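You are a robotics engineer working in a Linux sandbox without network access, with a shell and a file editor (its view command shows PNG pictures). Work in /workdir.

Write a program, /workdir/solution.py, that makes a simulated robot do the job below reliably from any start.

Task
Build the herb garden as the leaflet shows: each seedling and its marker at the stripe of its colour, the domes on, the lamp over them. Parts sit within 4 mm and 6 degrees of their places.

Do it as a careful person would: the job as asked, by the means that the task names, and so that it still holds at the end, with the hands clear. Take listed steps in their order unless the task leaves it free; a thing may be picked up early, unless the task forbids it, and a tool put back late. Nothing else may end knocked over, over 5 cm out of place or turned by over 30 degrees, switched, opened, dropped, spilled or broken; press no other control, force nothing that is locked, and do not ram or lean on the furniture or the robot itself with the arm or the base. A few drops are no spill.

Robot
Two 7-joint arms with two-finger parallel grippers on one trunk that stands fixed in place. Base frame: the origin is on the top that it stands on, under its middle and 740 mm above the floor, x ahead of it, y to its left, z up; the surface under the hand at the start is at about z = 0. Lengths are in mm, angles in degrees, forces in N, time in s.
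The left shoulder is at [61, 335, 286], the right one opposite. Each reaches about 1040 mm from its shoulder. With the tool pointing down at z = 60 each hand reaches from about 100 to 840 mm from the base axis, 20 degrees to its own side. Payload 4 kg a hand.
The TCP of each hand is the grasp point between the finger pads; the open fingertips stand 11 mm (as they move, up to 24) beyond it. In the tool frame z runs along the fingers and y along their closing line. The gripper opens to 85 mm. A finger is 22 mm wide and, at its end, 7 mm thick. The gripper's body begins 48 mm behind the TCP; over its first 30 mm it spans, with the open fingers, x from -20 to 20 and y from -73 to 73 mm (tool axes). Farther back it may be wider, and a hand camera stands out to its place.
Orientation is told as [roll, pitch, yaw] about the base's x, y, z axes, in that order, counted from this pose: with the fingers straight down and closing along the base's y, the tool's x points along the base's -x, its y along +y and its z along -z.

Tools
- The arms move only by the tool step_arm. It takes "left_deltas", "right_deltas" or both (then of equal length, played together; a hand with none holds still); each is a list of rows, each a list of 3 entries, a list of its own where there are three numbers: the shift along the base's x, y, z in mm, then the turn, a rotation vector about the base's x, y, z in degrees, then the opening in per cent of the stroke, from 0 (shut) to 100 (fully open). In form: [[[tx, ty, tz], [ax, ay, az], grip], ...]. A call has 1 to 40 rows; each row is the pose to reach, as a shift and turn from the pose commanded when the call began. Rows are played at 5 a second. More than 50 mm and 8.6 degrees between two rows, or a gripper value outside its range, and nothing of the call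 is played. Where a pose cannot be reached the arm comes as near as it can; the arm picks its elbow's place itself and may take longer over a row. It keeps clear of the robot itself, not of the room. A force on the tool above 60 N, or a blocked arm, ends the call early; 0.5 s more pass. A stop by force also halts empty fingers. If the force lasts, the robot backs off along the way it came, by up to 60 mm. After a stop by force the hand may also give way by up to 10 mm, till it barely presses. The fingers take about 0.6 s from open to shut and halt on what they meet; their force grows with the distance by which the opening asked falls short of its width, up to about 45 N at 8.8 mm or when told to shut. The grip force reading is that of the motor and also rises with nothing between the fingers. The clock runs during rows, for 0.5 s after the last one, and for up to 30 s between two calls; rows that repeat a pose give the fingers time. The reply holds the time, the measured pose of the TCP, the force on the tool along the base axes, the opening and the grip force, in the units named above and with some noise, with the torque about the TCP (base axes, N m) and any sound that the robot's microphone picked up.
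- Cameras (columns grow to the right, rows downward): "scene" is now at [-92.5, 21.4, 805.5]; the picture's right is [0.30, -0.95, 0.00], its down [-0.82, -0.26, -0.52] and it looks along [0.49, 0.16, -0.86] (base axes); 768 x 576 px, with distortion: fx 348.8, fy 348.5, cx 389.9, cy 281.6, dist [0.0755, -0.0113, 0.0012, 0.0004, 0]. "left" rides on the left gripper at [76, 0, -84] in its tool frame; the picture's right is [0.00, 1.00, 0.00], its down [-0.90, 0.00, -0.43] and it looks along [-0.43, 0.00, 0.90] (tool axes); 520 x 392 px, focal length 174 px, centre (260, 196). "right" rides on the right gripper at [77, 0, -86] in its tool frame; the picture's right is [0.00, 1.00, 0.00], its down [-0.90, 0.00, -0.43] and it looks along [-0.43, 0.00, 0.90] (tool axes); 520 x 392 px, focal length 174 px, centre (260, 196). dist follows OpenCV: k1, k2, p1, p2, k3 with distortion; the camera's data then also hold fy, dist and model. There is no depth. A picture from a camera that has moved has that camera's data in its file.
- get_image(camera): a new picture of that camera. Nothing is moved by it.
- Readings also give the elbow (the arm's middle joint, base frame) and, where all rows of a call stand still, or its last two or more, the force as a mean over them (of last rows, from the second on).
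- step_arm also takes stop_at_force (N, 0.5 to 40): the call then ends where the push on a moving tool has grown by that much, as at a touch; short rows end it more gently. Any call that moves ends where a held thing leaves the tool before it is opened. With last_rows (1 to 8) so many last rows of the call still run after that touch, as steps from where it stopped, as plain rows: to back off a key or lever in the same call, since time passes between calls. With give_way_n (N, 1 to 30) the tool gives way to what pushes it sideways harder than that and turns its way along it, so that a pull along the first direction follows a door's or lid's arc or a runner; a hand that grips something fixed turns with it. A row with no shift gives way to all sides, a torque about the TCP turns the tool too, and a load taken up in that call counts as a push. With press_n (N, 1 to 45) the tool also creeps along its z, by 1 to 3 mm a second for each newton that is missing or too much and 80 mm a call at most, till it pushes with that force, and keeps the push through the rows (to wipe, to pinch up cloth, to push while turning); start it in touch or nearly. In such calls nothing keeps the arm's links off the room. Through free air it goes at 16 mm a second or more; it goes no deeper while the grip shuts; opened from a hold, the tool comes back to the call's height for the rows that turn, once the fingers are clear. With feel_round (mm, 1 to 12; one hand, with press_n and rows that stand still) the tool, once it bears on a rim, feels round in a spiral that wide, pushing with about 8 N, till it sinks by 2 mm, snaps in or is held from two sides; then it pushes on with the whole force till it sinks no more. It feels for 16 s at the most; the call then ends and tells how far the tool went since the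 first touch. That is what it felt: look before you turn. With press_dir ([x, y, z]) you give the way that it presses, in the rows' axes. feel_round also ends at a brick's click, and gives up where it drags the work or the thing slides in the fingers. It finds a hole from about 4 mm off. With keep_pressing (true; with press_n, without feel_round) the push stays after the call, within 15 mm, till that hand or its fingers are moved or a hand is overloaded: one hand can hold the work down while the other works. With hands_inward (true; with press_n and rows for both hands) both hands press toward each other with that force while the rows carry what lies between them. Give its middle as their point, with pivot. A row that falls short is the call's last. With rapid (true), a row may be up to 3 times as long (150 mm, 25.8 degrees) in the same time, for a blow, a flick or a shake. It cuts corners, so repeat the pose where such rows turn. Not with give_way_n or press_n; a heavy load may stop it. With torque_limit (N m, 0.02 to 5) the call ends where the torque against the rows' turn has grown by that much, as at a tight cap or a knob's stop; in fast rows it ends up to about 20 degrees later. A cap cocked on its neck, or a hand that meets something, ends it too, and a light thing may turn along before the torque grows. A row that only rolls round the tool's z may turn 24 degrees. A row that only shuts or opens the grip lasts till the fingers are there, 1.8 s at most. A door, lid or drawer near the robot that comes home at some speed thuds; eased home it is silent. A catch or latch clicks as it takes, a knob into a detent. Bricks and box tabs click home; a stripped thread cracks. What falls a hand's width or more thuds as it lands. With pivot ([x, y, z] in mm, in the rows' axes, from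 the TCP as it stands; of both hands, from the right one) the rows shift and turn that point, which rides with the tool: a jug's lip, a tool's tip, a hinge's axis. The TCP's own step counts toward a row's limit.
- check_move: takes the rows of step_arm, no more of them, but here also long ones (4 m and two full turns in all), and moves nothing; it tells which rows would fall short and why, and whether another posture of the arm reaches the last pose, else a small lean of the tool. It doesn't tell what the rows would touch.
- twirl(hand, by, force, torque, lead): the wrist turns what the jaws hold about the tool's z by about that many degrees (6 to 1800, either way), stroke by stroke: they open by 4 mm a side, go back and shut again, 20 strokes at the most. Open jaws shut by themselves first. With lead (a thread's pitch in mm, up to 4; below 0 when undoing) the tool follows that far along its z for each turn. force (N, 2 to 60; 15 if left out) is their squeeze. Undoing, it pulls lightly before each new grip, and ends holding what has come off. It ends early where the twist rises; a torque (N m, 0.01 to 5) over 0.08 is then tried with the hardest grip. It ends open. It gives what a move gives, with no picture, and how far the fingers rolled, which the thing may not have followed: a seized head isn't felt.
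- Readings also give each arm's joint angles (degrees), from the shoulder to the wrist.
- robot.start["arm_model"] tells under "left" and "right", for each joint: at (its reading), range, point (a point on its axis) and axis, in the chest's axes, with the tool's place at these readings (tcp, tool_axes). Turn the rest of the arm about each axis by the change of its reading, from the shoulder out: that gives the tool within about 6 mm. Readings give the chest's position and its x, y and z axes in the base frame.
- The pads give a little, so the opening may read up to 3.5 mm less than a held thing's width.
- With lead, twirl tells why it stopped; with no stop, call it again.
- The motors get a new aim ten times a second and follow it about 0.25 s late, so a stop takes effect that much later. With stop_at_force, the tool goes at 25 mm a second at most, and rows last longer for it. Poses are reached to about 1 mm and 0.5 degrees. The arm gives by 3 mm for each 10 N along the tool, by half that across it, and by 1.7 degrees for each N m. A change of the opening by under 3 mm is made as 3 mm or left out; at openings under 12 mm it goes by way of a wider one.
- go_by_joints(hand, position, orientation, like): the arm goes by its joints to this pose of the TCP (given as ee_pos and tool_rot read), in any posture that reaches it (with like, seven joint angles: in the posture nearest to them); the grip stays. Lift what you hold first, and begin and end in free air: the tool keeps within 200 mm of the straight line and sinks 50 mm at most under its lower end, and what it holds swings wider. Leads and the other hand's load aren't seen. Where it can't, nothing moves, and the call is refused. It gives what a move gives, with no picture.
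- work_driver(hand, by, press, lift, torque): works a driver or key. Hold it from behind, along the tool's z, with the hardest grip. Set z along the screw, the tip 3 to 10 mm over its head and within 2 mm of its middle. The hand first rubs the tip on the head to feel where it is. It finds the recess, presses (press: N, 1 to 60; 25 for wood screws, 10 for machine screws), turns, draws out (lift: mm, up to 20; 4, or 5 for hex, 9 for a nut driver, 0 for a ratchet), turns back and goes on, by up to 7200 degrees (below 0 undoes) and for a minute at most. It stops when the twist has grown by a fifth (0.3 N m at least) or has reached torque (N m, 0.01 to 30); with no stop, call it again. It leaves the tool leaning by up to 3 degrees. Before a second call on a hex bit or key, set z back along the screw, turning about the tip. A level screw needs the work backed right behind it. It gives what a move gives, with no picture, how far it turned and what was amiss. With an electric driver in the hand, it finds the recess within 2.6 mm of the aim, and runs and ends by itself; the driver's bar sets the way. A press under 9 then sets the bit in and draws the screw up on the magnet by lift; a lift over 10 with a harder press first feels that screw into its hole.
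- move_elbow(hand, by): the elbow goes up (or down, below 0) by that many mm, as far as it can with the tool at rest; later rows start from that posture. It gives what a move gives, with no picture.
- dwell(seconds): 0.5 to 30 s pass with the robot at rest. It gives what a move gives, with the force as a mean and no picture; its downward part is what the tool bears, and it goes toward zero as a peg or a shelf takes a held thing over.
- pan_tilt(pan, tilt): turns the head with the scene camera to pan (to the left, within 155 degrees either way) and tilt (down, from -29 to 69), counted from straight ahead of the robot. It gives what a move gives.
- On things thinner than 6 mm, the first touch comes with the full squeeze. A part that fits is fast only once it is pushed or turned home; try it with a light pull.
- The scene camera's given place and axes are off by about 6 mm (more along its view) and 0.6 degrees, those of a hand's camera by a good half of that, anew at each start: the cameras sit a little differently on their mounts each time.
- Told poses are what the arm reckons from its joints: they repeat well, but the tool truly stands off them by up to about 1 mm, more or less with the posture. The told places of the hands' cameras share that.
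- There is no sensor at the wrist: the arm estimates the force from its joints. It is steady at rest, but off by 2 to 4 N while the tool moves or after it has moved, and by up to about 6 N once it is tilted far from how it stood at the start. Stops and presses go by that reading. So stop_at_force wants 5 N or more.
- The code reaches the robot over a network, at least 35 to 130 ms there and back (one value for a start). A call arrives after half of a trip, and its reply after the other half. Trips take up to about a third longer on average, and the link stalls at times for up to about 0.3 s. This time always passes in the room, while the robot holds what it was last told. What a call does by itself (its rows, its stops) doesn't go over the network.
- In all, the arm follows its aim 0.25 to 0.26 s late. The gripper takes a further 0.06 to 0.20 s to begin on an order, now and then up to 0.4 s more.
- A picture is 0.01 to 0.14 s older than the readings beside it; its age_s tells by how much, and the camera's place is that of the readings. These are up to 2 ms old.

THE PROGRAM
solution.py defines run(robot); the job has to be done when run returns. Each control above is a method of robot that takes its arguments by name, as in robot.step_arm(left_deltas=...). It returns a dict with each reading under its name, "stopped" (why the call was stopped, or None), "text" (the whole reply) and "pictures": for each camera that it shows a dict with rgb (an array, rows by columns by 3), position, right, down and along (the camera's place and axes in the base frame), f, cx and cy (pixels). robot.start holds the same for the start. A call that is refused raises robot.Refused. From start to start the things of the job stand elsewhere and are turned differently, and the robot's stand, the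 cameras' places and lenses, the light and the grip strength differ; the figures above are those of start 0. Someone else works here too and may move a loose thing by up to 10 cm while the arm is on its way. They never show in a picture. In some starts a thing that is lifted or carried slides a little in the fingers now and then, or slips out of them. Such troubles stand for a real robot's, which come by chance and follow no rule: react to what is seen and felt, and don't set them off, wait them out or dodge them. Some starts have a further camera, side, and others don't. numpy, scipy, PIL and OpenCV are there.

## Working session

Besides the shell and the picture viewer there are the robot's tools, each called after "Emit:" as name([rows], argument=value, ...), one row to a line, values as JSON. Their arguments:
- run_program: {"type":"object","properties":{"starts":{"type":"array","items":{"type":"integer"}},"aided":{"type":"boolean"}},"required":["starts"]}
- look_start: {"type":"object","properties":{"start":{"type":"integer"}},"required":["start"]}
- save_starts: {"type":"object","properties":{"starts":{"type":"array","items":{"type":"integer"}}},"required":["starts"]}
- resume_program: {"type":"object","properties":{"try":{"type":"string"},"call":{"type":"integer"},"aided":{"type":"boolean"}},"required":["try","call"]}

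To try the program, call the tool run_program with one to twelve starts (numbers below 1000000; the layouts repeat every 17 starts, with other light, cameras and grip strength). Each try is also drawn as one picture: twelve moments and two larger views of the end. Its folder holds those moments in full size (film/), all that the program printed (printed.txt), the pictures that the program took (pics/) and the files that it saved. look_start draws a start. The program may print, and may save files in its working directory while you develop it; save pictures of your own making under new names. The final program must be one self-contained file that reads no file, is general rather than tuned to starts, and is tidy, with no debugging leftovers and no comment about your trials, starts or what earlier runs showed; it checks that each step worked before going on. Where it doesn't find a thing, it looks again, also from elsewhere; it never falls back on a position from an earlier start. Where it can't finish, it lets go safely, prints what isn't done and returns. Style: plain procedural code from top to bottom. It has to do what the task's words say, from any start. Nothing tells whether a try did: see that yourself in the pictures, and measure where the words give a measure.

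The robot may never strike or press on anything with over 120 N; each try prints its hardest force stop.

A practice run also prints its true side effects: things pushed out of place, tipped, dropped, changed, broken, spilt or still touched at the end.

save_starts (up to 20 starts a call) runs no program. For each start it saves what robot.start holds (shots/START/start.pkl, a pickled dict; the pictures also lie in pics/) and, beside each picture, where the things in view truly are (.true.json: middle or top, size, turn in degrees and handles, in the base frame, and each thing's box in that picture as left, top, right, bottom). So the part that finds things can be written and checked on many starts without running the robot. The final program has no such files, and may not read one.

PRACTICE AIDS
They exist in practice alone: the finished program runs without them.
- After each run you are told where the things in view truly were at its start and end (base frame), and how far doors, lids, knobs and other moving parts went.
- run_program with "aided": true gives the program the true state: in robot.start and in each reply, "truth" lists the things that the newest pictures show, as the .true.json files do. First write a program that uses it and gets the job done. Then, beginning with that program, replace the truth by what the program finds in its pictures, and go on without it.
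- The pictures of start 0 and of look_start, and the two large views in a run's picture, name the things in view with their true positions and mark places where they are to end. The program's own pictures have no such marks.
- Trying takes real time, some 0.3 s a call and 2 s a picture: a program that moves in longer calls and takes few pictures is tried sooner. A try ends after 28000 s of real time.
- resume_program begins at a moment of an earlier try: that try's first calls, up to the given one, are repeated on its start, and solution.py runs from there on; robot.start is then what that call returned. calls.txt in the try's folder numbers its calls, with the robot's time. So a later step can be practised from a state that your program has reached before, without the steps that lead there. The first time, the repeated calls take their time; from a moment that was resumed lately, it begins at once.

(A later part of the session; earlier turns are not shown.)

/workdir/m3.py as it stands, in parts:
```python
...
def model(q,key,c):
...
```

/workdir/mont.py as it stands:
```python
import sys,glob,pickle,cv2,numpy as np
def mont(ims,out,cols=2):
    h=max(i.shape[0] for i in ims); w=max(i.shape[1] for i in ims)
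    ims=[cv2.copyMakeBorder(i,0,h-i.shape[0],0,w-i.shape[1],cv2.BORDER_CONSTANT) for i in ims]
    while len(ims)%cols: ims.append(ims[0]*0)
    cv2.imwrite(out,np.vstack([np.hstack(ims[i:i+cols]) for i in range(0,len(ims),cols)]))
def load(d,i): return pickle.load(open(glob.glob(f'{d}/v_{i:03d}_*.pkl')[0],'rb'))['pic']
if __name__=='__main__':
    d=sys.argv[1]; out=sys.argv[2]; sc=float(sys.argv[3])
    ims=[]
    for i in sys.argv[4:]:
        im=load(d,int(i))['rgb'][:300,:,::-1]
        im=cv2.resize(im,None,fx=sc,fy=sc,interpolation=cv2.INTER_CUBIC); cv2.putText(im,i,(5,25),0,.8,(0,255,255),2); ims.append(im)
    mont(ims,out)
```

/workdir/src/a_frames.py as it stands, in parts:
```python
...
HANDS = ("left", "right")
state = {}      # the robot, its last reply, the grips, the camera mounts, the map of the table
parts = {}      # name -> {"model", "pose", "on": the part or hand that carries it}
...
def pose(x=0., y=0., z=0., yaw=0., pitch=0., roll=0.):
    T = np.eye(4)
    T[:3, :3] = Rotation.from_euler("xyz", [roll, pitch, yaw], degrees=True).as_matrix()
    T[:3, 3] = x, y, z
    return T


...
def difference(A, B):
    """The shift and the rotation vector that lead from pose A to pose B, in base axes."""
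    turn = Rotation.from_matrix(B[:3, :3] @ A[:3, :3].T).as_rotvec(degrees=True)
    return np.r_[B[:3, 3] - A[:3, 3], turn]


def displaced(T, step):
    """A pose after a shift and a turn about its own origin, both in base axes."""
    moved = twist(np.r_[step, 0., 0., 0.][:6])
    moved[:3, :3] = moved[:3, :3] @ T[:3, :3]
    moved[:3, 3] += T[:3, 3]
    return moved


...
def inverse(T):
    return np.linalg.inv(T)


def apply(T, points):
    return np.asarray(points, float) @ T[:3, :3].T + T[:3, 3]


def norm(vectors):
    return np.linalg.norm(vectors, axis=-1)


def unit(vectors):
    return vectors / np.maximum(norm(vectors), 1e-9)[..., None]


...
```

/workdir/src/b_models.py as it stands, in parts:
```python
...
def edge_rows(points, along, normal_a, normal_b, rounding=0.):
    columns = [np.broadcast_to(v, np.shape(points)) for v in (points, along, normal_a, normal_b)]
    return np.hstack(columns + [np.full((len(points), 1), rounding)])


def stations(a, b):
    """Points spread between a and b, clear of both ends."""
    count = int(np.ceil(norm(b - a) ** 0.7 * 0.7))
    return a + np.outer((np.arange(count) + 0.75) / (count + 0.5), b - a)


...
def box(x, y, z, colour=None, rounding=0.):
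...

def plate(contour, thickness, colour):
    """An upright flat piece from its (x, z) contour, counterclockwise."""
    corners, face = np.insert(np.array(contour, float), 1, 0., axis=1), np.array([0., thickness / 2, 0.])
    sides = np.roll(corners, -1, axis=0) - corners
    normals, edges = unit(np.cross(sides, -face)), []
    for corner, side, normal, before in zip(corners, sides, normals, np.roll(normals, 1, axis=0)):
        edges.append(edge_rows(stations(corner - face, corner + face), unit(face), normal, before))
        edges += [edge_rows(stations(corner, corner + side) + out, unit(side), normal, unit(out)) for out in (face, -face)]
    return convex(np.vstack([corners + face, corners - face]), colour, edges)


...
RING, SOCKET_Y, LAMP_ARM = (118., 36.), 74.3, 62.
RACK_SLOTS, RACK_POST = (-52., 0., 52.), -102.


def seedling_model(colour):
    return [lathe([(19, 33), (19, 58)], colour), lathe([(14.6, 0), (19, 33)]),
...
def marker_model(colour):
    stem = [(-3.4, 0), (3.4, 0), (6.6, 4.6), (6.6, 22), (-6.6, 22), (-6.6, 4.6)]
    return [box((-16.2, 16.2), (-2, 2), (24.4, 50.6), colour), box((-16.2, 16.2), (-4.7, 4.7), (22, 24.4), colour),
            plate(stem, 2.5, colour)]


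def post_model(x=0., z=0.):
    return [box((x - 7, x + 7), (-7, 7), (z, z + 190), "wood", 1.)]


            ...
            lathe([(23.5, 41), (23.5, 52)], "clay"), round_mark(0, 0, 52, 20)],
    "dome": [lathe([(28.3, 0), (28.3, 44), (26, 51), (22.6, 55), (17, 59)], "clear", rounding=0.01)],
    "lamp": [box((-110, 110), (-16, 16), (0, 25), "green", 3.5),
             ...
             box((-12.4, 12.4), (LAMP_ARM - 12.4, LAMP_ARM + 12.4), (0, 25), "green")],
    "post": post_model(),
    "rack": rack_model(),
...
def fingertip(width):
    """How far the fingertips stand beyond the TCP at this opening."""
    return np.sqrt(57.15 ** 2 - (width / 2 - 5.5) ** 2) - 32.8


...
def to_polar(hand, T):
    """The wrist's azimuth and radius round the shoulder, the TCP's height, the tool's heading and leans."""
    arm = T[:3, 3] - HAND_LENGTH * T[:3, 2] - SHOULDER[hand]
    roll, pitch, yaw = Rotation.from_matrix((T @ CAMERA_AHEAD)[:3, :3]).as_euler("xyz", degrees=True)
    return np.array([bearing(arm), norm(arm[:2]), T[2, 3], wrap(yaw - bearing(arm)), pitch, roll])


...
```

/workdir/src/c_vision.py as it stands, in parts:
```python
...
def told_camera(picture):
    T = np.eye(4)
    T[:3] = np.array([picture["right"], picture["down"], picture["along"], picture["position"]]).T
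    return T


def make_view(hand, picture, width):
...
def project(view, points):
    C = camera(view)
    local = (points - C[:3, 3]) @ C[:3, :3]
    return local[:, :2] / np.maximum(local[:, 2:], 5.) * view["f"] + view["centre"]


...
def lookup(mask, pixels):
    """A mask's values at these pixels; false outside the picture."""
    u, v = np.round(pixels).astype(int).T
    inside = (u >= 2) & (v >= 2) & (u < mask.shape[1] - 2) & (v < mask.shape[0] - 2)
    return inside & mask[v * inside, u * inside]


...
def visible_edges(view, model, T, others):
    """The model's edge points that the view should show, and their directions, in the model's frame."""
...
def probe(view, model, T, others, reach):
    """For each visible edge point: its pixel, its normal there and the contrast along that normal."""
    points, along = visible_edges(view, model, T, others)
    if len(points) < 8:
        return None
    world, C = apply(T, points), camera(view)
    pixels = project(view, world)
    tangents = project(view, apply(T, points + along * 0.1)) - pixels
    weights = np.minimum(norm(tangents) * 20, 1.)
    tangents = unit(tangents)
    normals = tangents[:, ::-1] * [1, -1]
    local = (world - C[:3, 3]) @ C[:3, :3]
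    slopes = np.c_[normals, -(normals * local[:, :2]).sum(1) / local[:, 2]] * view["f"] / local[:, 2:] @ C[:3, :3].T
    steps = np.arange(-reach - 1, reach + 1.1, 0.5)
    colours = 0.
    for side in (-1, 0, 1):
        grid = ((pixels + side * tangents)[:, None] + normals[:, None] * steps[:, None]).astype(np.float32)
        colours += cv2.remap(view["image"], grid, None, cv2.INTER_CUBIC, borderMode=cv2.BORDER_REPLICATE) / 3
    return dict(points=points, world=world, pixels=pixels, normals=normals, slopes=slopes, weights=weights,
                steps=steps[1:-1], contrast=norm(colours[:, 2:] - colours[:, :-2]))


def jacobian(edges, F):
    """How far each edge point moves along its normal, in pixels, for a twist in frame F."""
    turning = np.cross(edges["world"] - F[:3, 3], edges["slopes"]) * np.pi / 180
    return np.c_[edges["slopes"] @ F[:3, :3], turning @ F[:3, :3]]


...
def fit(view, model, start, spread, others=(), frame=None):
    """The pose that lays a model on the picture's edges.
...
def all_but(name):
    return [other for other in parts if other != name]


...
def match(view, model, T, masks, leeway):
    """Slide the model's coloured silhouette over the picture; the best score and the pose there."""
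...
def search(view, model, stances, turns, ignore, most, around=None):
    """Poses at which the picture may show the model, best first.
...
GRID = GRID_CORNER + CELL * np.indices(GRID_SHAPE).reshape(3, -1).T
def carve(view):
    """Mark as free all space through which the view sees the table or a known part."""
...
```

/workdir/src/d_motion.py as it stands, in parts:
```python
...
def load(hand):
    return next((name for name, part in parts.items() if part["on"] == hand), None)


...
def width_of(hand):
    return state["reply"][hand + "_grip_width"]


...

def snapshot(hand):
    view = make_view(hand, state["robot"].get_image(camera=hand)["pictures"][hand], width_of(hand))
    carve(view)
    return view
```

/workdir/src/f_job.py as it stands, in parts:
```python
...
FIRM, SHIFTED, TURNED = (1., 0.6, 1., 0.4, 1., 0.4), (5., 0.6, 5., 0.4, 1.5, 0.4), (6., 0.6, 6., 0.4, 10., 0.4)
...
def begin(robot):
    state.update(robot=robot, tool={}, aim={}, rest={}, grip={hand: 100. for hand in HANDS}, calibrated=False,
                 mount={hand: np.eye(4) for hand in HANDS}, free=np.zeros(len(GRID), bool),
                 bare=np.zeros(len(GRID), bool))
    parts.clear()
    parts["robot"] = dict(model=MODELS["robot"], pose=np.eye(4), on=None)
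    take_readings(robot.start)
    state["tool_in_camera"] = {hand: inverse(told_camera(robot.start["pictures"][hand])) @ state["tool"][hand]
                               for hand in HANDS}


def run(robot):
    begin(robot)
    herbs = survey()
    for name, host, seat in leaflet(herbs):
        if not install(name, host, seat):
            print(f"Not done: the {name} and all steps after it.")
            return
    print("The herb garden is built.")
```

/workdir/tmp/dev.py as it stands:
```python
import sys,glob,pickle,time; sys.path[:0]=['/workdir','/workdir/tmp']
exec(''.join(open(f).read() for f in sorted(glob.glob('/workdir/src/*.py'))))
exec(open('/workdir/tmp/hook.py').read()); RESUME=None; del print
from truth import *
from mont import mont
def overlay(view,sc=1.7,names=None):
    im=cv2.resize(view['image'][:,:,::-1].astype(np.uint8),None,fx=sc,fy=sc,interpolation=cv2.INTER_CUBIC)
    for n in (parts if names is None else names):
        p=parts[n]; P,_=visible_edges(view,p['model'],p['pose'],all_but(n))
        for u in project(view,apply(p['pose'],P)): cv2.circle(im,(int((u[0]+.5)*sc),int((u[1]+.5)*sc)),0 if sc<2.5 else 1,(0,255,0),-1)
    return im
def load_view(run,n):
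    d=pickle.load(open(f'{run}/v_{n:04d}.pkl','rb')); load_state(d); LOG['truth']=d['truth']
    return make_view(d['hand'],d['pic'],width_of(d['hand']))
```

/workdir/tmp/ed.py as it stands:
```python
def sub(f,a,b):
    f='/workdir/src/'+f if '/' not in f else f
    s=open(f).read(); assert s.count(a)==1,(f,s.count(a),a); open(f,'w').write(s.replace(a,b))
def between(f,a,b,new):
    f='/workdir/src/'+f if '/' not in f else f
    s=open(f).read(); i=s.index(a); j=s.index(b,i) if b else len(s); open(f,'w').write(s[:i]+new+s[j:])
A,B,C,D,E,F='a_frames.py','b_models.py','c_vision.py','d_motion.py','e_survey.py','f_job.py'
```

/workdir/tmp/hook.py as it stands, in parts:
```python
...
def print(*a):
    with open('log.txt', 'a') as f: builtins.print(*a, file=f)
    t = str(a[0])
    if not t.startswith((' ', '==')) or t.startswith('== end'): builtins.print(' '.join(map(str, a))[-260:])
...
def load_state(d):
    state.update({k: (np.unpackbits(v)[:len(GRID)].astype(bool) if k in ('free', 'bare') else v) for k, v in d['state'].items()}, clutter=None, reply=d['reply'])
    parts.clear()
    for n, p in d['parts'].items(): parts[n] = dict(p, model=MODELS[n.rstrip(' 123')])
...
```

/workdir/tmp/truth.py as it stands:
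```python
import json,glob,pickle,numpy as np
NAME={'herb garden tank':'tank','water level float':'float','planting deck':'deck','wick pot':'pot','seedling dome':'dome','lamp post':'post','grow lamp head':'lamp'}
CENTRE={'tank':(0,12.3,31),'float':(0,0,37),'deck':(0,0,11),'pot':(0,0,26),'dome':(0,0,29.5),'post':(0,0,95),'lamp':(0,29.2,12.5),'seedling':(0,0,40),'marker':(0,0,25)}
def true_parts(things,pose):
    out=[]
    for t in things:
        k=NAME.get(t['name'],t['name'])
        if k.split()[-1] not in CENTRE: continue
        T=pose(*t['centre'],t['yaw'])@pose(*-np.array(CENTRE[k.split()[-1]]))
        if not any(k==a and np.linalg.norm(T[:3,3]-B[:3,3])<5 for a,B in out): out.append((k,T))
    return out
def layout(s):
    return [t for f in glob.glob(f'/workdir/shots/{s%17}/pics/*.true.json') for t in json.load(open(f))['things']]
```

```bash
cd /workdir && python3 - <<'E'
exec(open('tmp/ed.py').read())
between(D,'def snapshot',None,'''def snapshot(hand):
    """Take a picture. Where the tool is told to be from its camera is averaged over all pictures."""
    picture = state["robot"].get_image(camera=hand)["pictures"][hand]
    state["offsets"][hand].append(inverse(told_camera(picture)) @ state["tool"][hand])
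    last = state["offsets"][hand][-1]
    state["tool_in_camera"][hand] = displaced(last, np.median([difference(last, T) for T in state["offsets"][hand]], 0))
    view = make_view(hand, picture, width_of(hand))
    carve(view)
    return view
''')
between(F,'    state["tool_in_camera"] = {hand','def run(','\n\n')
sub(F,'''bare=np.zeros(len(GRID), bool))''','''bare=np.zeros(len(GRID), bool), offsets={hand: [] for hand in HANDS}, tool_in_camera={})''')
import pickle
d=pickle.load(open('/workdir/runs/019_start42/v_0225.pkl','rb')); print([t for t in d['truth'] if 'marker' in t['name'] or 'post' in t['name']])
E
for s in 35 37 38 41 42; do grep -E "^== .*(marker|post)|held .*(marker|post)|depth" runs/019_start$s/printed.txt | awk '/marker|post/{p=1} p' | grep -E "^==|depth" | awk '/^==/{if(l)print l; l=$2" "$3": "} /depth/{l=l" "$2} END{print l}' | tr '\n' ';'; echo; done
```

```text
[{'name': 'basil marker', 'centre': [276.0, 159.0, 61.0], 'size': [34.0, 10.0, 50.0], 'yaw': -90.0, 'tilt': 0, 'foot_top_z': [36.0, 86.0]}, {'name': 'thyme marker', 'centre': [276.0, 79.0, 89.0], 'size': [34.0, 10.0, 50.0], 'yaw': -90.0, 'tilt': 1, 'foot_top_z': [64.0, 114.0]}, {'name': 'chives marker', 'centre': [405.0, 344.0, 33.0], 'size': [34.0, 10.0, 50.0], 'yaw': -87.0, 'tilt': 0, 'foot_top_z': [8.0, 58.0]}, {'name': 'lamp post', 'centre': [399.0, 446.0, 101.0], 'size': [14.0, 14.0, 190.0], 'yaw': -87.0, 'tilt': 0, 'foot_top_z': [6.0, 196.0]}]
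basil marker:  0;thyme marker:  0 1;chives marker:  0 1;
basil marker:  0;thyme marker:  0;chives marker: ;
basil marker:  0;thyme marker:  0;chives marker:  0 0 0 0;post call:  0 0;
basil marker:  0;thyme marker:  0;chives marker:  0 0 0 0;post call:  0 0;
basil marker:  0;thyme marker:  0 1 2 3 4 5 6;chives marker:  0 1 2 3 4 5 6 0 0 0;post call:  0 1 2 3 4 5 6 7 8 9;
```

```bash
cd /workdir && python3 - <<'E'
exec(open('tmp/ed.py').read())
sub(C,'''    return dict(points=points, world=world, pixels=pixels, normals=normals, slopes=slopes, weights=weights,
                steps=steps[1:-1], contrast=norm(colours[:, 2:] - colours[:, :-2]))
''','''    contrast = norm(colours[:, 2:] - colours[:, :-2])
    if model[0].get("plain"):
        own = lookup(view["masks"][model[0]["colour"]], (pixels[:, None] + normals[:, None] * steps[:, None]).reshape(-1, 2))
        contrast *= 0.25 + 0.75 * ndimage.maximum_filter1d(own.reshape(len(pixels), -1), 7)[:, 1:-1]
    return dict(points=points, world=world, pixels=pixels, normals=normals, slopes=slopes, weights=weights,
                steps=steps[1:-1], contrast=contrast)
''')
E
cat > tmp/t13.py <<'E'
exec(open('/workdir/tmp/dev.py').read())
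import copy
def views_of(run,kind):
    fs=sorted(glob.glob(run+'/v_*.pkl')); ds=[pickle.load(open(f,'rb')) for f in fs]
    tic={}
    for h in HANDS:
        S=[inverse(told_camera(d['pic']))@d['state']['tool'][h] for d in ds if d['hand']==h]
        tic[h]=displaced(S[0],np.median([difference(S[0],T) for T in S],0))
    first={}
    for f,d in zip(fs,ds):
        n=[n for n,p in d['parts'].items() if p['on']==d['hand'] and kind in n]
        if n:
            n=n[0]; first.setdefault(n,d['parts'][n]['hold']); load_state(d); state['tool_in_camera']=tic; parts[n]['hold']=first[n]
            yield int(f[-8:-4]),n,make_view(d['hand'],d['pic'],width_of(d['hand']))
def variant(model,sil,plain):
    m=copy.deepcopy(model)
    if sil:
        for p in m: p['edges'][:,12]=np.maximum(p['edges'][:,12],0.01)
    m[0]['plain']=plain
    return m
if __name__=='__main__':
  for run in sys.argv[2:]:
    for k,n,v in views_of(run,sys.argv[1]):
        p=parts[n]; grip=v["tool"] @ pose(z=fingertip(width_of(v['hand'])) - 8); out=''
        for sil,plain in ((0,0),(1,0),(0,1),(1,1)):
            f=fit(v,variant(p['model'],sil,plain),v['tool']@p['hold'],FIRM,all_but(n),grip)
            d=(inverse(v['tool'])@f['pose'])[:3,3]-p['hold'][:3,3]
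            out+=f" | {f['support']:.2f} {d[0]:4.1f} {d[1]:4.1f} {d[2]:4.1f}"
        print(run[-2:],k,n[:3],out)
E
python3 tmp/t13.py marker runs/019_start{35,37,38,41,42} | awk 'NR%1==0' | head -60
```

```text
35 200 bas  | 0.72  0.3  0.2  0.1 | 0.81  0.8  0.2  0.4 | 0.66  0.2  0.2  0.2 | 0.76  0.0  0.2  0.1
35 203 bas  | 0.76 -0.9  0.0 -0.1 | 0.86 -0.9  0.1 -0.1 | 0.66 -0.6 -0.0 -0.1 | 0.83 -0.6 -0.0 -0.1
35 218 thy  | 0.54  1.3  0.1  0.5 | 0.71 -0.2  0.1 -0.4 | 0.56  1.2  0.1  0.5 | 0.79 -0.2  0.1 -0.3
35 221 thy  | 0.72  0.9  0.1  0.9 | 0.86 -0.6  0.2 -0.0 | 0.69  1.1  0.1  0.7 | 0.83 -0.6  0.2 -0.0
35 225 thy  | 0.60  1.0  0.1  0.8 | 0.81 -0.4  0.1 -0.1 | 0.52  1.1  0.1  0.8 | 0.76 -0.6  0.1 -0.0
35 240 chi  | 0.71 -1.0  0.2 -0.2 | 0.84 -1.2  0.2 -0.2 | 0.48 -0.3  0.2  0.0 | 0.74 -1.0  0.2 -0.3
35 243 chi  | 0.74  0.4  0.0  0.2 | 0.76 -0.3  0.1 -0.3 | 0.53 -0.3 -0.0 -0.3 | 0.59 -0.4  0.1 -0.2
35 247 chi  | 0.74  0.4  0.1  0.3 | 0.90 -0.2  0.2 -0.3 | 0.52 -0.1  0.0 -0.3 | 0.63 -0.4  0.2 -0.2
37 200 bas  | 0.97  1.4 -0.0  1.4 | 0.99  1.5 -0.0  1.2 | 0.94  1.3 -0.0  1.4 | 0.98  1.5 -0.0  1.2
37 203 bas  | 0.66  1.9  0.0  0.9 | 0.78  1.7  0.0  0.9 | 0.72  1.8  0.0  0.9 | 0.78  1.7 -0.0  0.8
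37 219 thy  | 0.87  0.6 -0.1 -0.6 | 0.88  0.5 -0.1 -0.4 | 0.89  0.6 -0.1 -0.5 | 0.86  0.4 -0.1 -0.4
37 222 thy  | 0.90  0.4 -0.1 -0.5 | 0.92  0.2 -0.1 -0.4 | 0.91  0.4 -0.1 -0.5 | 0.91  0.2 -0.1 -0.3
38 210 bas  | 0.82  0.6  0.1  0.5 | 0.92  0.6  0.2  0.4 | 0.73  0.6  0.2  0.5 | 0.82  0.4  0.2 -0.0
38 213 bas  | 0.78  1.0  0.3  0.5 | 0.80  0.3  0.3 -0.3 | 0.70  1.0  0.2  0.6 | 0.79  0.2  0.3 -0.2
38 231 thy  | 0.67  0.3  0.3 -0.5 | 0.72  0.3  0.3 -0.5 | 0.73  0.3  0.3 -0.5 | 0.73  0.3  0.3 -0.5
38 234 thy  | 0.82  0.0  0.3 -0.4 | 0.82  0.4  0.3 -0.6 | 0.85 -0.1  0.3 -0.3 | 0.81  0.1  0.3 -0.4
38 249 chi  | 0.91  1.9  0.2  0.6 | 0.96  0.1  0.2  0.0 | 0.82  0.3  0.3  0.1 | 0.89  0.3  0.3  0.1
38 252 chi  | 0.82  1.0  0.2 -0.4 | 0.86  0.8  0.2 -0.3 | 0.84  0.9  0.3 -0.2 | 0.89  0.6  0.3 -0.1
41 225 bas  | 0.94  0.2  0.1 -0.2 | 0.96  0.0  0.1 -0.2 | 0.92  0.1  0.1 -0.2 | 0.94 -0.0  0.1 -0.2
41 228 bas  | 0.82  0.0  0.0 -0.2 | 0.82  0.1  0.0 -0.2 | 0.92 -0.3  0.0  0.1 | 0.93 -0.5  0.0  0.1
41 243 thy  | 0.90 -0.1  0.0 -0.4 | 0.92  0.0  0.0 -0.5 | 0.88  0.0  0.1 -0.5 | 0.92  0.0  0.1 -0.4
41 246 thy  | 0.90  0.5 -0.0 -0.7 | 0.94  0.2 -0.0 -0.5 | 0.90  0.4 -0.0 -0.7 | 0.91  0.1 -0.0 -0.5
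41 261 chi  | 0.94 -0.3  0.1  0.2 | 0.97 -0.3  0.1  0.2 | 0.91 -0.3  0.0  0.2 | 0.91 -0.4  0.0  0.2
41 264 chi  | 0.81  0.2  0.1 -0.7 | 0.86 -0.2  0.1 -0.6 | 0.74  0.4 -0.0  0.0 | 0.79 -0.3  0.0 -0.4
42 204 bas  | 0.81  0.5  0.1  0.9 | 0.86  1.2  0.1  0.8 | 0.90  0.4  0.2  0.7 | 0.83  0.3  0.2  0.5
42 207 bas  | 0.85  1.3  0.1  0.7 | 0.90 -0.3  0.1  0.1 | 0.84 -0.3  0.1  0.0 | 0.85 -0.4  0.0  0.1
42 222 thy  | 0.80  1.1  0.3 -0.5 | 0.84  0.8  0.2 -0.2 | 0.82  1.0  0.2 -0.3 | 0.85  0.6  0.1  0.1
42 225 thy  | 0.71  0.5  0.1 -0.1 | 0.78  0.7  0.1 -0.1 | 0.71  0.3  0.1  0.1 | 0.74  0.4  0.1  0.1
42 229 thy  | 0.77  0.5  0.1 -0.2 | 0.79  0.6  0.1 -0.1 | 0.74  0.3  0.1  0.0 | 0.78  0.4  0.0  0.2
42 233 thy  | 0.72  0.8  0.1 -0.2 | 0.74  0.6  0.1 -0.1 | 0.76  0.6  0.1 -0.1 | 0.75  0.3  0.0  0.2
42 237 thy  | 0.71  0.4  0.1  0.1 | 0.79  0.2  0.1  0.1 | 0.75  0.3  0.1  0.2 | 0.83  0.1  0.0  0.2
42 241 thy  | 0.73  0.8  0.2 -0.2 | 0.72  0.6  0.1 -0.1 | 0.75  0.6  0.1  0.0 | 0.75  0.4  0.0  0.2
42 245 thy  | 0.80  0.8  0.1 -0.0 | 0.82  0.4  0.1  0.1 | 0.80  0.5  0.1  0.1 | 0.84  0.0  0.1  0.3
42 249 thy  | 0.81  0.8  0.1 -0.2 | 0.86  0.8  0.1 -0.2 | 0.82  0.5  0.1  0.0 | 0.88  0.5  0.1  0.1
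42 264 chi  | 0.94 -0.7  0.2 -0.2 | 0.96 -0.9  0.2 -0.1 | 0.86 -0.7  0.2 -0.2 | 0.91 -0.9  0.1 -0.1
42 267 chi  | 0.81  0.3  0.2  0.6 | 0.85 -0.3  0.1 -0.3 | 0.64  0.3  0.2  0.4 | 0.71 -0.5  0.1 -0.3
42 271 chi  | 0.81  0.3  0.1  0.6 | 0.90 -0.5  0.1 -0.2 | 0.68  0.1  0.1  0.1 | 0.79 -0.4  0.1 -0.2
42 275 chi  | 0.85  0.4  0.2  0.4 | 0.85 -0.2  0.2 -0.3 | 0.70  0.3  0.2  0.2 | 0.65 -0.3  0.2 -0.3
42 279 chi  | 0.87  0.5  0.1  0.4 | 0.87 -0.2  0.1 -0.3 | 0.69  0.3  0.1  0.2 | 0.76 -0.5  0.2 -0.2
42 283 chi  | 0.78  0.3  0.2  0.1 | 0.83 -0.3  0.2 -0.3 | 0.75 -0.5  0.2 -0.4 | 0.74 -0.5  0.2 -0.3
42 287 chi  | 0.83  0.5  0.2  0.5 | 0.78 -0.4  0.2 -0.3 | 0.71  0.4  0.2  0.3 | 0.69 -0.6  0.2 -0.2
42 291 chi  | 0.76  0.3  0.2  0.2 | 0.83 -0.7  0.1 -0.2 | 0.74 -0.7  0.2 -0.3 | 0.70 -0.7  0.2 -0.3
```

```bash
cd /workdir && python3 tmp/t13.py post runs/019_start{38,41,42} runs/01[4-8]_start* | head -40
```

```text
38 323 pos  | 0.93 -0.5 -0.0 -0.6 | 0.93 -0.5 -0.0 -0.6 | 0.96 -0.8  0.0  0.4 | 0.96 -0.8  0.0  0.4
38 326 pos  | 0.94  0.2  0.2  0.3 | 0.94  0.2  0.2  0.3 | 0.94  0.1  0.2  0.5 | 0.94  0.1  0.2  0.5
41 342 pos  | 0.97 -0.5 -0.4  0.3 | 0.97 -0.5 -0.4  0.3 | 0.97 -0.5 -0.5  0.5 | 0.97 -0.5 -0.5  0.5
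41 345 pos  | 0.98  2.4 -0.3 -0.5 | 0.98  2.4 -0.3 -0.5 | 0.96  0.3 -0.3  0.1 | 0.96  0.3 -0.3  0.1
42 363 pos  | 0.88  3.3 -0.2  0.5 | 0.88  3.3 -0.2  0.5 | 0.88  3.1 -0.2  0.5 | 0.88  3.1 -0.2  0.5
42 366 pos  | 0.84  4.8 -0.0  0.5 | 0.84  4.8 -0.0  0.5 | 0.87  1.7 -0.1  0.4 | 0.87  1.7 -0.1  0.4
42 370 pos  | 0.91  3.1  0.3  0.4 | 0.91  3.1  0.3  0.4 | 0.91  2.2  0.3  0.4 | 0.91  2.2  0.3  0.4
42 374 pos  | 0.86  3.2  0.1  0.6 | 0.86  3.2  0.1  0.6 | 0.81  1.3  0.0  0.4 | 0.81  1.3  0.0  0.4
42 378 pos  | 0.75  8.9  0.7  0.5 | 0.75  8.9  0.7  0.5 | 0.80 -3.2  0.2 -0.0 | 0.80 -3.2  0.2 -0.0
42 382 pos  | 0.79  0.4 -0.1  0.3 | 0.79  0.4 -0.1  0.3 | 0.81  0.4 -0.1  0.3 | 0.81  0.4 -0.1  0.3
42 386 pos  | 0.86 -2.3  0.3  0.1 | 0.86 -2.3  0.3  0.1 | 0.88 -2.3  0.4  0.1 | 0.88 -2.3  0.4  0.1
42 390 pos  | 0.83 -0.8  0.2  0.3 | 0.83 -0.8  0.2  0.3 | 0.83 -0.7  0.2  0.3 | 0.83 -0.7  0.2  0.3
42 394 pos  | 0.85 -0.7  0.3  0.3 | 0.85 -0.7  0.3  0.3 | 0.85 -0.7  0.3  0.3 | 0.85 -0.7  0.3  0.3
42 398 pos  | 0.85  1.5  0.2  0.5 | 0.85  1.5  0.2  0.5 | 0.81 -2.9  0.0  0.1 | 0.81 -2.9  0.0  0.1
42 402 pos  | 0.94  2.6  0.6  0.5 | 0.94  2.6  0.6  0.5 | 0.94  2.3  0.5  0.5 | 0.94  2.3  0.5  0.5Traceback (most recent call last):
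  File "/workdir/tmp/t13.py", line 23, in <module>
    for k,n,v in views_of(run,sys.argv[1]):
                 ~~~~~~~~^^^^^^^^^^^^^^^^^
  File "/workdir/tmp/t13.py", line 8, in views_of
    tic[h]=displaced(S[0],np.median([difference(S[0],T) for T in S],0))
                     ~^^^
IndexError: list index out of range
```

```bash
cd /workdir && cat > tmp/t14.py <<'E'
exec(open('/workdir/tmp/t13.py').read().split("if __name__")[0])
ims=[]; sc=8
for k,n,v in views_of(sys.argv[1],'post'):
    if str(k) not in sys.argv[2:]: continue
    p=parts[n]; grip=v["tool"] @ pose(z=fingertip(width_of(v['hand'])) - 8); m=variant(p['model'],1,1)
    f=fit(v,m,v['tool']@p['hold'],FIRM,all_but(n),grip)
    u0=project(v,f['pose'][None,:3,3])[0].astype(int)
    col=[]
    for T in (None,'mask',f['pose']):
        im=v['image'][:,:,::-1].astype(np.uint8).copy()
        if isinstance(T,str): im[v['masks']['wood']]=(255,0,255)
        im=cv2.resize(im,None,fx=sc,fy=sc,interpolation=cv2.INTER_CUBIC)
        if isinstance(T,np.ndarray):
            for TT,c in ((v['tool']@p['hold'],(0,0,255)),(T,(0,255,0))):
                P,_=visible_edges(v,m,TT,all_but(n))
                for u in project(v,apply(TT,P)): cv2.circle(im,(int((u[0]+.5)*sc),int((u[1]+.5)*sc)),1,c,-1)
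        col.append(im[(u0[1]-22)*sc:(u0[1]+22)*sc,(u0[0]-18)*sc:(u0[0]+18)*sc])
    ims.append(np.vstack(col)); print(k,to_polar(v['hand'],v['tool']).round())
mont(ims,'tmp/a.png',6)
E
python3 tmp/t14.py runs/019_start42 363 366 370 378 382 386
```

```text
363 [-37. 414. 304. -53.  -0.   0.]
366 [-37. 418. 230. -53.   1.  -0.]
370 [-38. 419. 228. -52.   1.  -0.]
378 [-38. 422. 226. -52.   2.  -0.]
382 [-38. 425. 227. -52.   2.  -1.]
386 [-38. 423. 227. -52.   2.   0.]
```

View /workdir/tmp/a.png

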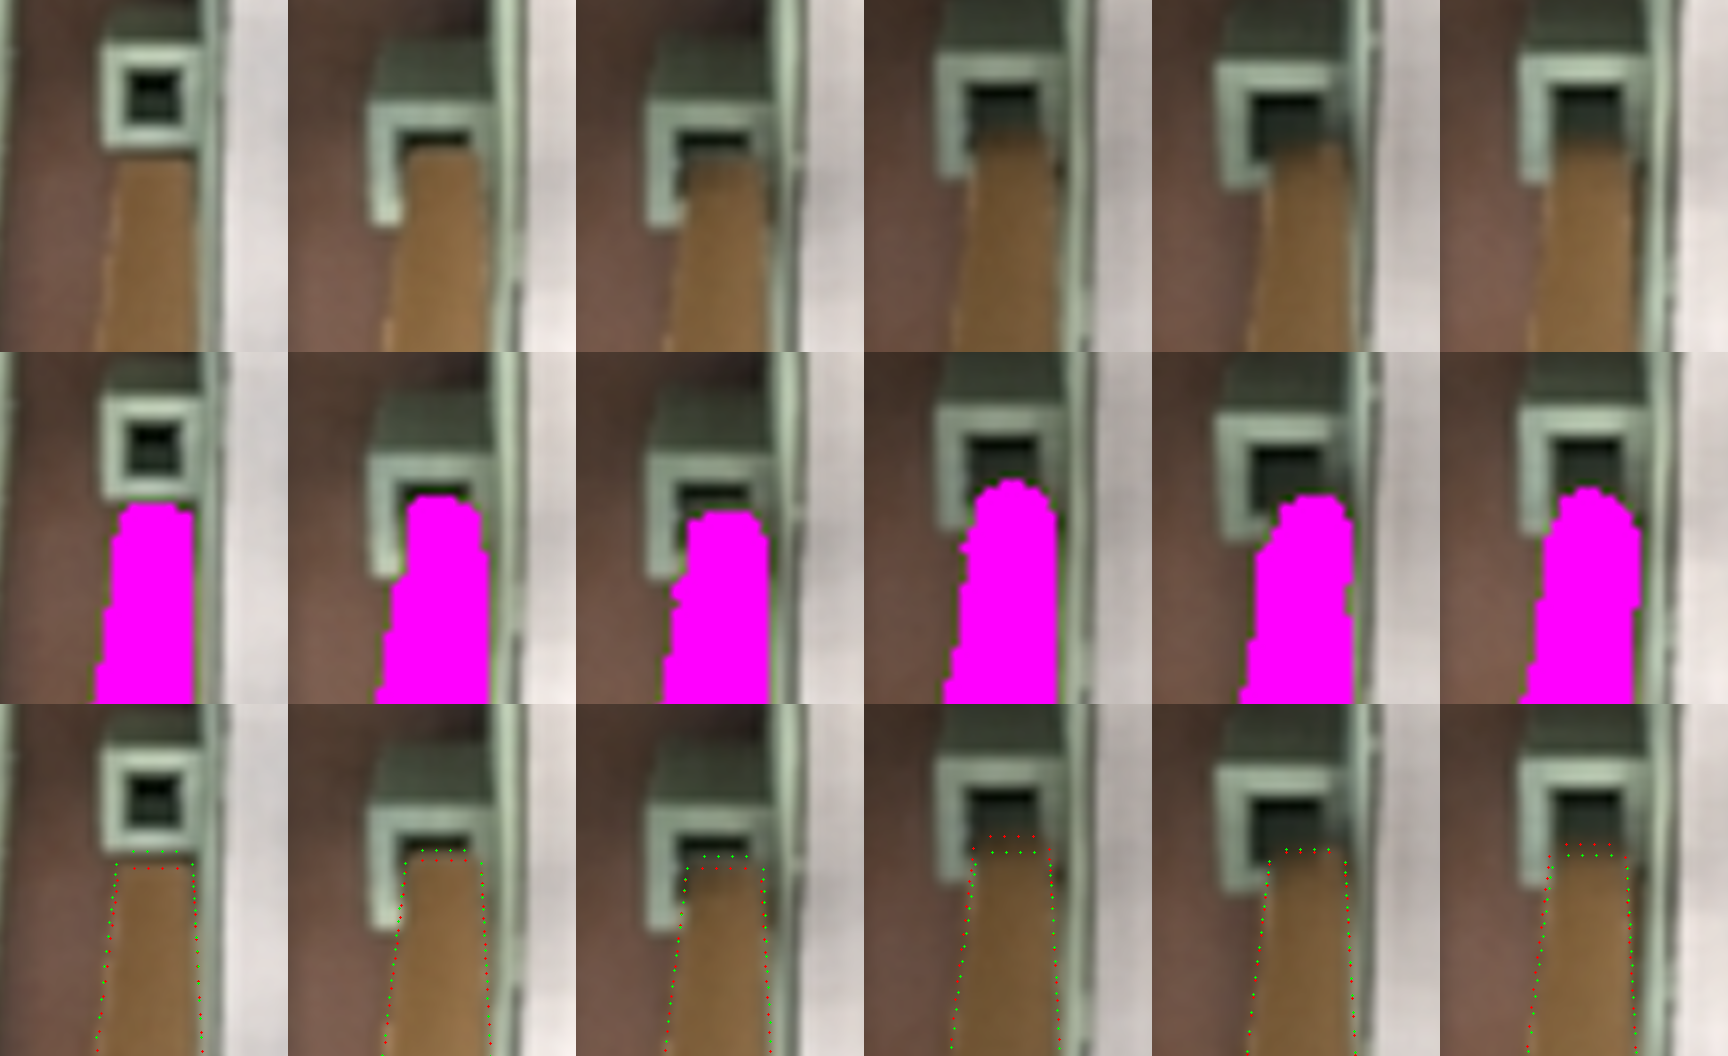

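```bash
cd /workdir && python3 - <<'E'
exec(open('tmp/ed.py').read())
between(C,'    contrast = norm(colours[:, 2:] - colours[:, :-2])','\n\ndef jacobian','''    colours = colours @ model[0].get("channels", np.eye(3))
    return dict(points=points, world=world, pixels=pixels, normals=normals, slopes=slopes, weights=weights,
                steps=steps[1:-1], contrast=norm(colours[:, 2:] - colours[:, :-2]))
''')
sub(B,'def plate(contour, thickness, colour):','def plate(contour, thickness, colour, rounding):')
sub(B,'unit(face), normal, before))','unit(face), normal, before, rounding))')
sub(B,'''        edges += [edge_rows(stations(corner, corner + side) + out, unit(side), normal, unit(out)) for out in (face, -face)]''','''        edges += [edge_rows(stations(corner, corner + side) + out, unit(side), normal, unit(out), rounding)
                  for out in (face, -face)]''')
sub(B,'''    return [box((-16.2, 16.2), (-2, 2), (24.4, 50.6), colour), box((-16.2, 16.2), (-4.7, 4.7), (22, 24.4), colour),
            plate(stem, 2.5, colour)]''','''    return [box((-16.2, 16.2), (-2, 2), (24.4, 50.6), colour, OUTLINE_ONLY),
            box((-16.2, 16.2), (-4.7, 4.7), (22, 24.4), colour, OUTLINE_ONLY), plate(stem, 2.5, colour, OUTLINE_ONLY)]''')
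sub(B,'"clear", rounding=0.01)','"clear", rounding=OUTLINE_ONLY)')
sub(B,'RACK_SLOTS, RACK_POST = (-52., 0., 52.), -102.\n','''RACK_SLOTS, RACK_POST = (-52., 0., 52.), -102.
OUTLINE_ONLY = 0.01                     # a rounded edge shows only where it bounds the silhouette
WOODINESS = np.array([[1.5], [0.], [-1.5]])     # red less blue: blind to the green and black edges of the socket
''')
sub(B,'"post": post_model(),','"post": [dict(post_model()[0], channels=WOODINESS)],')
s=open('tmp/t13.py').read()
s=s.replace("        S=[inv","        if not any(d['hand']==h for d in ds): continue\n        S=[inv").replace("m[0]['plain']=plain","m[0]['channels']=[np.eye(3),np.array([[1.5],[0],[-1.5]]),np.array([[2.],[-1],[-1]]),np.array([[2.5],[-2.5],[0]])][plain]").replace("((0,0),(1,0),(0,1),(1,1))","((1,0),(1,1),(1,2),(1,3))")
open('tmp/t13.py','w').write(s)
E
python3 tmp/t13.py post runs/019_start{38,41,42} $(grep -l "^== post" runs/01[2-8]_start*/printed.txt | xargs -n1 dirname) | head -40
```

```text
38 323 pos  | 0.93 -0.5 -0.0 -0.6 | 0.95 -0.6  0.1  0.5 | 0.93 -0.7  0.2  0.5 | 0.88 -0.7  0.3  0.4
38 326 pos  | 0.94  0.2  0.2  0.3 | 0.86  0.2  0.3  0.6 | 0.87  0.3  0.2  0.7 | 0.84  1.0  0.1  0.4
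41 342 pos  | 0.97 -0.5 -0.4  0.3 | 0.87 -0.7 -0.3  0.3 | 0.84 -0.6 -0.2  0.3 | 0.67 -0.2  0.0  0.1
41 345 pos  | 0.98  2.4 -0.3 -0.5 | 0.89 -0.6 -0.3  0.2 | 0.88 -0.6 -0.3  0.2 | 0.73 -0.5 -0.3  0.2
42 363 pos  | 0.88  3.3 -0.2  0.5 | 0.84  1.2 -0.1  0.7 | 0.76  1.5 -0.1  0.7 | 0.58  2.0 -0.3  0.5
42 366 pos  | 0.84  4.8 -0.0  0.5 | 0.91  0.9  0.1  0.5 | 0.84  1.0  0.2  0.5 | 0.70  1.2  0.2  0.5
42 370 pos  | 0.91  3.1  0.3  0.4 | 0.89  0.4  0.1  0.5 | 0.81  0.4  0.2  0.5 | 0.67  0.5  0.1  0.4
42 374 pos  | 0.86  3.2  0.1  0.6 | 0.92  0.5  0.2  0.5 | 0.87  0.5  0.2  0.5 | 0.69  0.6  0.0  0.5
42 378 pos  | 0.75  8.9  0.7  0.5 | 0.85  0.0  0.3  0.5 | 0.80  0.2  0.4  0.4 | 0.64  0.3  0.3  0.4
42 382 pos  | 0.79  0.4 -0.1  0.3 | 0.90  0.3  0.1  0.5 | 0.84  0.4  0.2  0.5 | 0.68  0.6  0.1  0.4
42 386 pos  | 0.86 -2.3  0.3  0.1 | 0.87 -0.3  0.7  0.4 | 0.78 -0.2  0.7  0.4 | 0.60  0.1  0.6  0.4
42 390 pos  | 0.83 -0.8  0.2  0.3 | 0.80  0.0  0.5  0.5 | 0.73  0.1  0.5  0.5 | 0.61  0.2  0.5  0.4
42 394 pos  | 0.85 -0.7  0.3  0.3 | 0.84 -0.2  0.5  0.5 | 0.77 -0.1  0.6  0.5 | 0.65  0.1  0.8  0.5
42 398 pos  | 0.85  1.5  0.2  0.5 | 0.86 -0.3  0.2  0.6 | 0.79 -0.4  0.2  0.5 | 0.60 -0.5  0.2  0.5
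42 402 pos  | 0.94  2.6  0.6  0.5 | 0.86  0.7  0.5  0.6 | 0.80  0.9  0.4  0.6 | 0.68  1.2  0.3  0.6
21 156 pos  | 0.93  0.8  0.1  0.9 | 0.82  1.0  0.3 -0.0 | 0.69  1.0  0.2 -0.0 | 0.17  1.1 -0.2 -0.0
21 163 pos  | 0.74  2.5  1.9  0.8 | 0.81  0.9  0.7  0.8 | 0.73  1.3  0.8  0.8 | 0.60  1.7  0.9  0.8
21 166 pos  | 0.91  1.1  0.5  0.6 | 0.83  1.2  0.8  0.6 | 0.80  1.4  0.9  0.6 | 0.67  1.7  1.1  0.7
21 170 pos  | 0.92  2.6  0.2  0.7 | 0.81  0.3  0.4  0.7 | 0.76  0.5  0.4  0.7 | 0.68  1.2  0.5  0.6
21 174 pos  | 0.93  2.7 -0.1  0.4 | 0.78  3.1  0.4  0.5 | 0.78  3.4  0.4  0.6 | 0.67  3.8  0.5  0.6
21 178 pos  | 0.88  2.8 -0.2  0.4 | 0.83  3.0 -0.1  0.4 | 0.81  3.2 -0.0  0.5 | 0.70  3.5 -0.1  0.5
21 182 pos  | 0.92  4.9  0.7  0.5 | 0.84  2.5  0.6  0.4 | 0.85  2.6  0.6  0.5 | 0.69  2.9  0.5  0.5
21 186 pos  | 0.95  2.8  0.2  0.5 | 0.82  3.4  0.8  0.5 | 0.78  3.4  0.9  0.5 | 0.68  3.1  0.9  0.4
21 190 pos  | 0.95  2.9 -0.2  0.5 | 0.84  3.2 -0.0  0.6 | 0.83  3.4  0.0  0.7 | 0.67  3.9 -0.2  0.6
21 194 pos  | 0.94  4.2 -0.1  0.1 | 0.84  4.7  0.4  0.3 | 0.81  4.9  0.5  0.3 | 0.69  5.3  0.6  0.2
21 198 pos  | 0.89  5.6  0.3  0.4 | 0.80  3.8  0.6  0.5 | 0.77  3.7  0.7  0.4 | 0.65  3.5  0.8  0.3
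21 202 pos  | 0.91  3.7  0.3  0.5 | 0.84  3.0  0.8  0.6 | 0.83  3.1  0.7  0.6 | 0.63  3.1  0.6  0.5
21 153 pos  | 0.94  1.2  0.1  0.2 | 0.93 -0.4  0.1 -0.0 | 0.94 -0.3  0.1 -0.0 | 0.88 -0.2  0.0 -0.1
21 156 pos  | 0.91  1.0  0.3 -0.3 | 0.90 -0.3  0.2 -0.0 | 0.91 -0.3  0.2 -0.1 | 0.90 -0.4  0.2 -0.3
21 160 pos  | 0.91 -0.7 -0.4 -1.3 | 0.85 -0.1 -0.8 -0.9 | 0.85  0.2 -0.9 -0.8 | 0.81  0.4 -0.9 -0.6
```

```bash
cd /workdir && cat > tmp/stats.py <<'E'
import sys,re,glob,os,collections,numpy as np
M=collections.defaultdict(list); S=collections.defaultdict(list); H=collections.defaultdict(list); W=collections.defaultdict(list); Dp=collections.defaultdict(list); N=collections.defaultdict(list)
kind=lambda n:n.rstrip(' 123').split()[-1]
nums=lambda s:[float(x) for x in re.findall(r'-?\d+\.?\d*',s)]
for run in sys.argv[1:]:
    f=run+'/log.txt' if os.path.exists(run+'/log.txt') else run+'/printed.txt'; cur=None; w=None
    for l in open(f):
        if m:=re.match(r'== (.*) call',l): cur=kind(m[1]); N[cur].append(0)
        if m:=re.match(r'    rec (.*) sp(\S+) m(\S+) s(\S+) n(\S+)',l): M[kind(m[1]),m[2]].append(float(m[3]))
        if m:=re.search(r' w(\d+\.\d)',l): w=float(m[1])
        if m:=re.match(r'    held (.*?) \[(.*?)\] d\[(.*?)\]',l): H[kind(m[1])].append([nums(m[2])[0]]+nums(m[3])); W[kind(m[1])].append(w)
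        if m:=re.match(r'   seated (.*?) ([01]\.\d+) \[(.*)\]',l): S[kind(m[1])].append([float(m[2])]+nums(m[3]))
        if m:=re.match(r'   depth (\d+) \[(.*)\]',l): Dp[cur].append(nums(m[2])); N[cur][-1]+=1
q=lambda a,p=(0,5,50):np.percentile(a,p).round(2).tolist()
for k in sorted(M):
    if k[1] in('3.0','0.8'): print('merit',k,len(M[k]),q(M[k],(0,2,5,20,50)))
for k in H: a=np.array(H[k]); print('held',k,len(a),'sup',q(a[:,0]),'w',q(W[k],(0,50,100)),'maxd',abs(a[:,1:]).max(0).tolist())
for k in Dp: a=np.array(Dp[k]); b=a[a[:,2]<5]; print('depth',k,dict(collections.Counter(N[k])),'z',q(b[:,2],(0,50,100)),'xy sd',a[:,:2].std(0).round(2).tolist())
for k in S: a=np.array(S[k]); print('seated',k,len(a),'sup',q(a[:,0]),'xy',np.linalg.norm(a[:,1:3],axis=1).max().round(1),'z',q(a[:,3],(0,50,100)),'tilt',np.linalg.norm(a[:,4:6],axis=1).max().round(1),'yaw',abs(a[:,6]).max())
E
python3 tmp/stats.py runs/019_start{34,35,36,37,38,39,40,41,42,45}
```

```text
merit ('deck', '3.0') 238 [0.61, 0.8, 0.82, 0.89, 0.93]
merit ('dome', '3.0') 60 [0.1, 0.27, 0.61, 0.81, 0.93]
merit ('float', '3.0') 30 [0.56, 0.56, 0.6, 0.72, 0.76]
merit ('lamp', '3.0') 11 [0.71, 0.71, 0.72, 0.76, 0.76]
merit ('marker', '0.8') 28 [0.5, 0.51, 0.51, 0.63, 0.77]
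merit ('post', '0.8') 12 [0.67, 0.67, 0.68, 0.76, 0.83]
merit ('pot', '3.0') 63 [0.71, 0.73, 0.76, 0.8, 0.84]
merit ('rack', '3.0') 52 [0.7, 0.76, 0.83, 0.88, 0.95]
merit ('seedling', '3.0') 68 [0.81, 0.83, 0.87, 0.93, 0.97]
merit ('tank', '0.8') 24 [0.53, 0.59, 0.65, 0.69, 0.74]
merit ('tank', '3.0') 51 [0.1, 0.14, 0.4, 0.69, 0.84]
held float 22 sup [0.72, 0.8, 0.89] w [6.7, 6.8, 6.9] maxd [1.5, 1.5, 1.9, 0.5, 1.3, 0.2]
held deck 17 sup [0.76, 0.82, 0.93] w [5.9, 6.0, 6.1] maxd [1.2, 1.2, 2.2, 0.3, 2.8, 0.2]
held pot 34 sup [0.66, 0.72, 0.83] w [42.8, 43.2, 44.5] maxd [1.0, 1.1, 1.0, 0.2, 0.8, 0.1]
held seedling 30 sup [0.84, 0.86, 0.9] w [36.4, 37.2, 37.7] maxd [1.2, 0.8, 0.6, 0.4, 1.3, 0.2]
held marker 42 sup [0.53, 0.67, 0.8] w [3.9, 4.0, 4.1] maxd [2.3, 1.2, 1.2, 0.3, 1.0, 0.2]
held dome 18 sup [0.76, 0.86, 0.92] w [54.4, 54.9, 55.6] maxd [0.8, 0.6, 0.5, 0.1, 0.4, 0.0]
held post 15 sup [0.67, 0.72, 0.84] w [14.0, 14.0, 14.0] maxd [7.0, 1.7, 1.0, 0.5, 2.1, 0.1]
held lamp 4 sup [0.69, 0.71, 0.82] w [32.0, 32.0, 32.0] maxd [0.5, 0.8, 0.4, 0.1, 0.8, 0.2]
depth float {1: 9, 3: 1} z [-0.1, 1.25, 1.8] xy sd [0.41, 0.56]
depth deck {1: 8, 0: 2} z [-0.1, 0.7, 1.7] xy sd [0.82, 0.99]
depth pot {1: 17, 0: 2} z [-1.3, -0.3, 0.2] xy sd [0.34, 0.36]
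depth seedling {1: 15} z [-0.4, 0.0, 0.5] xy sd [0.33, 0.22]
depth marker {1: 10, 2: 2, 0: 1, 7: 2} z [-1.2, -0.65, 2.0] xy sd [0.54, 0.56]
depth dome {0: 1, 1: 9} z [-2.6, -1.7, -1.3] xy sd [0.21, 0.23]
depth post {1: 2, 10: 1} z [-1.1, -0.8, -0.5] xy sd [1.05, 1.04]
depth lamp {1: 2} z [-1.6, -1.4, -1.2] xy sd [0.65, 0.65]
seated float 10 sup [0.73, 0.74, 0.81] xy 1.5 z [-1.9, -0.35, 0.0] tilt 1.6 yaw 0.0
seated deck 7 sup [0.89, 0.9, 0.92] xy 1.3 z [0.2, 0.3, 0.5] tilt 0.1 yaw 0.2
seated pot 17 sup [0.86, 0.86, 0.93] xy 1.3 z [-2.2, -0.9, -0.5] tilt 0.4 yaw 0.0
seated seedling 15 sup [0.87, 0.9, 0.98] xy 1.0 z [-0.5, 0.0, 0.7] tilt 0.6 yaw 0.0
seated marker 14 sup [0.74, 0.77, 0.87] xy 2.3 z [-0.6, 0.35, 1.1] tilt 2.0 yaw 0.9
seated dome 9 sup [0.78, 0.8, 0.92] xy 2.1 z [-2.6, -1.8, -1.5] tilt 2.3 yaw 0.0
seated post 2 sup [0.9, 0.9, 0.92] xy 0.2 z [-1.2, -0.55, 0.1] tilt 0.2 yaw 1.1
seated lamp 2 sup [0.82, 0.82, 0.86] xy 2.0 z [-3.5, -3.45, -3.4] tilt 3.4 yaw 0.7
```

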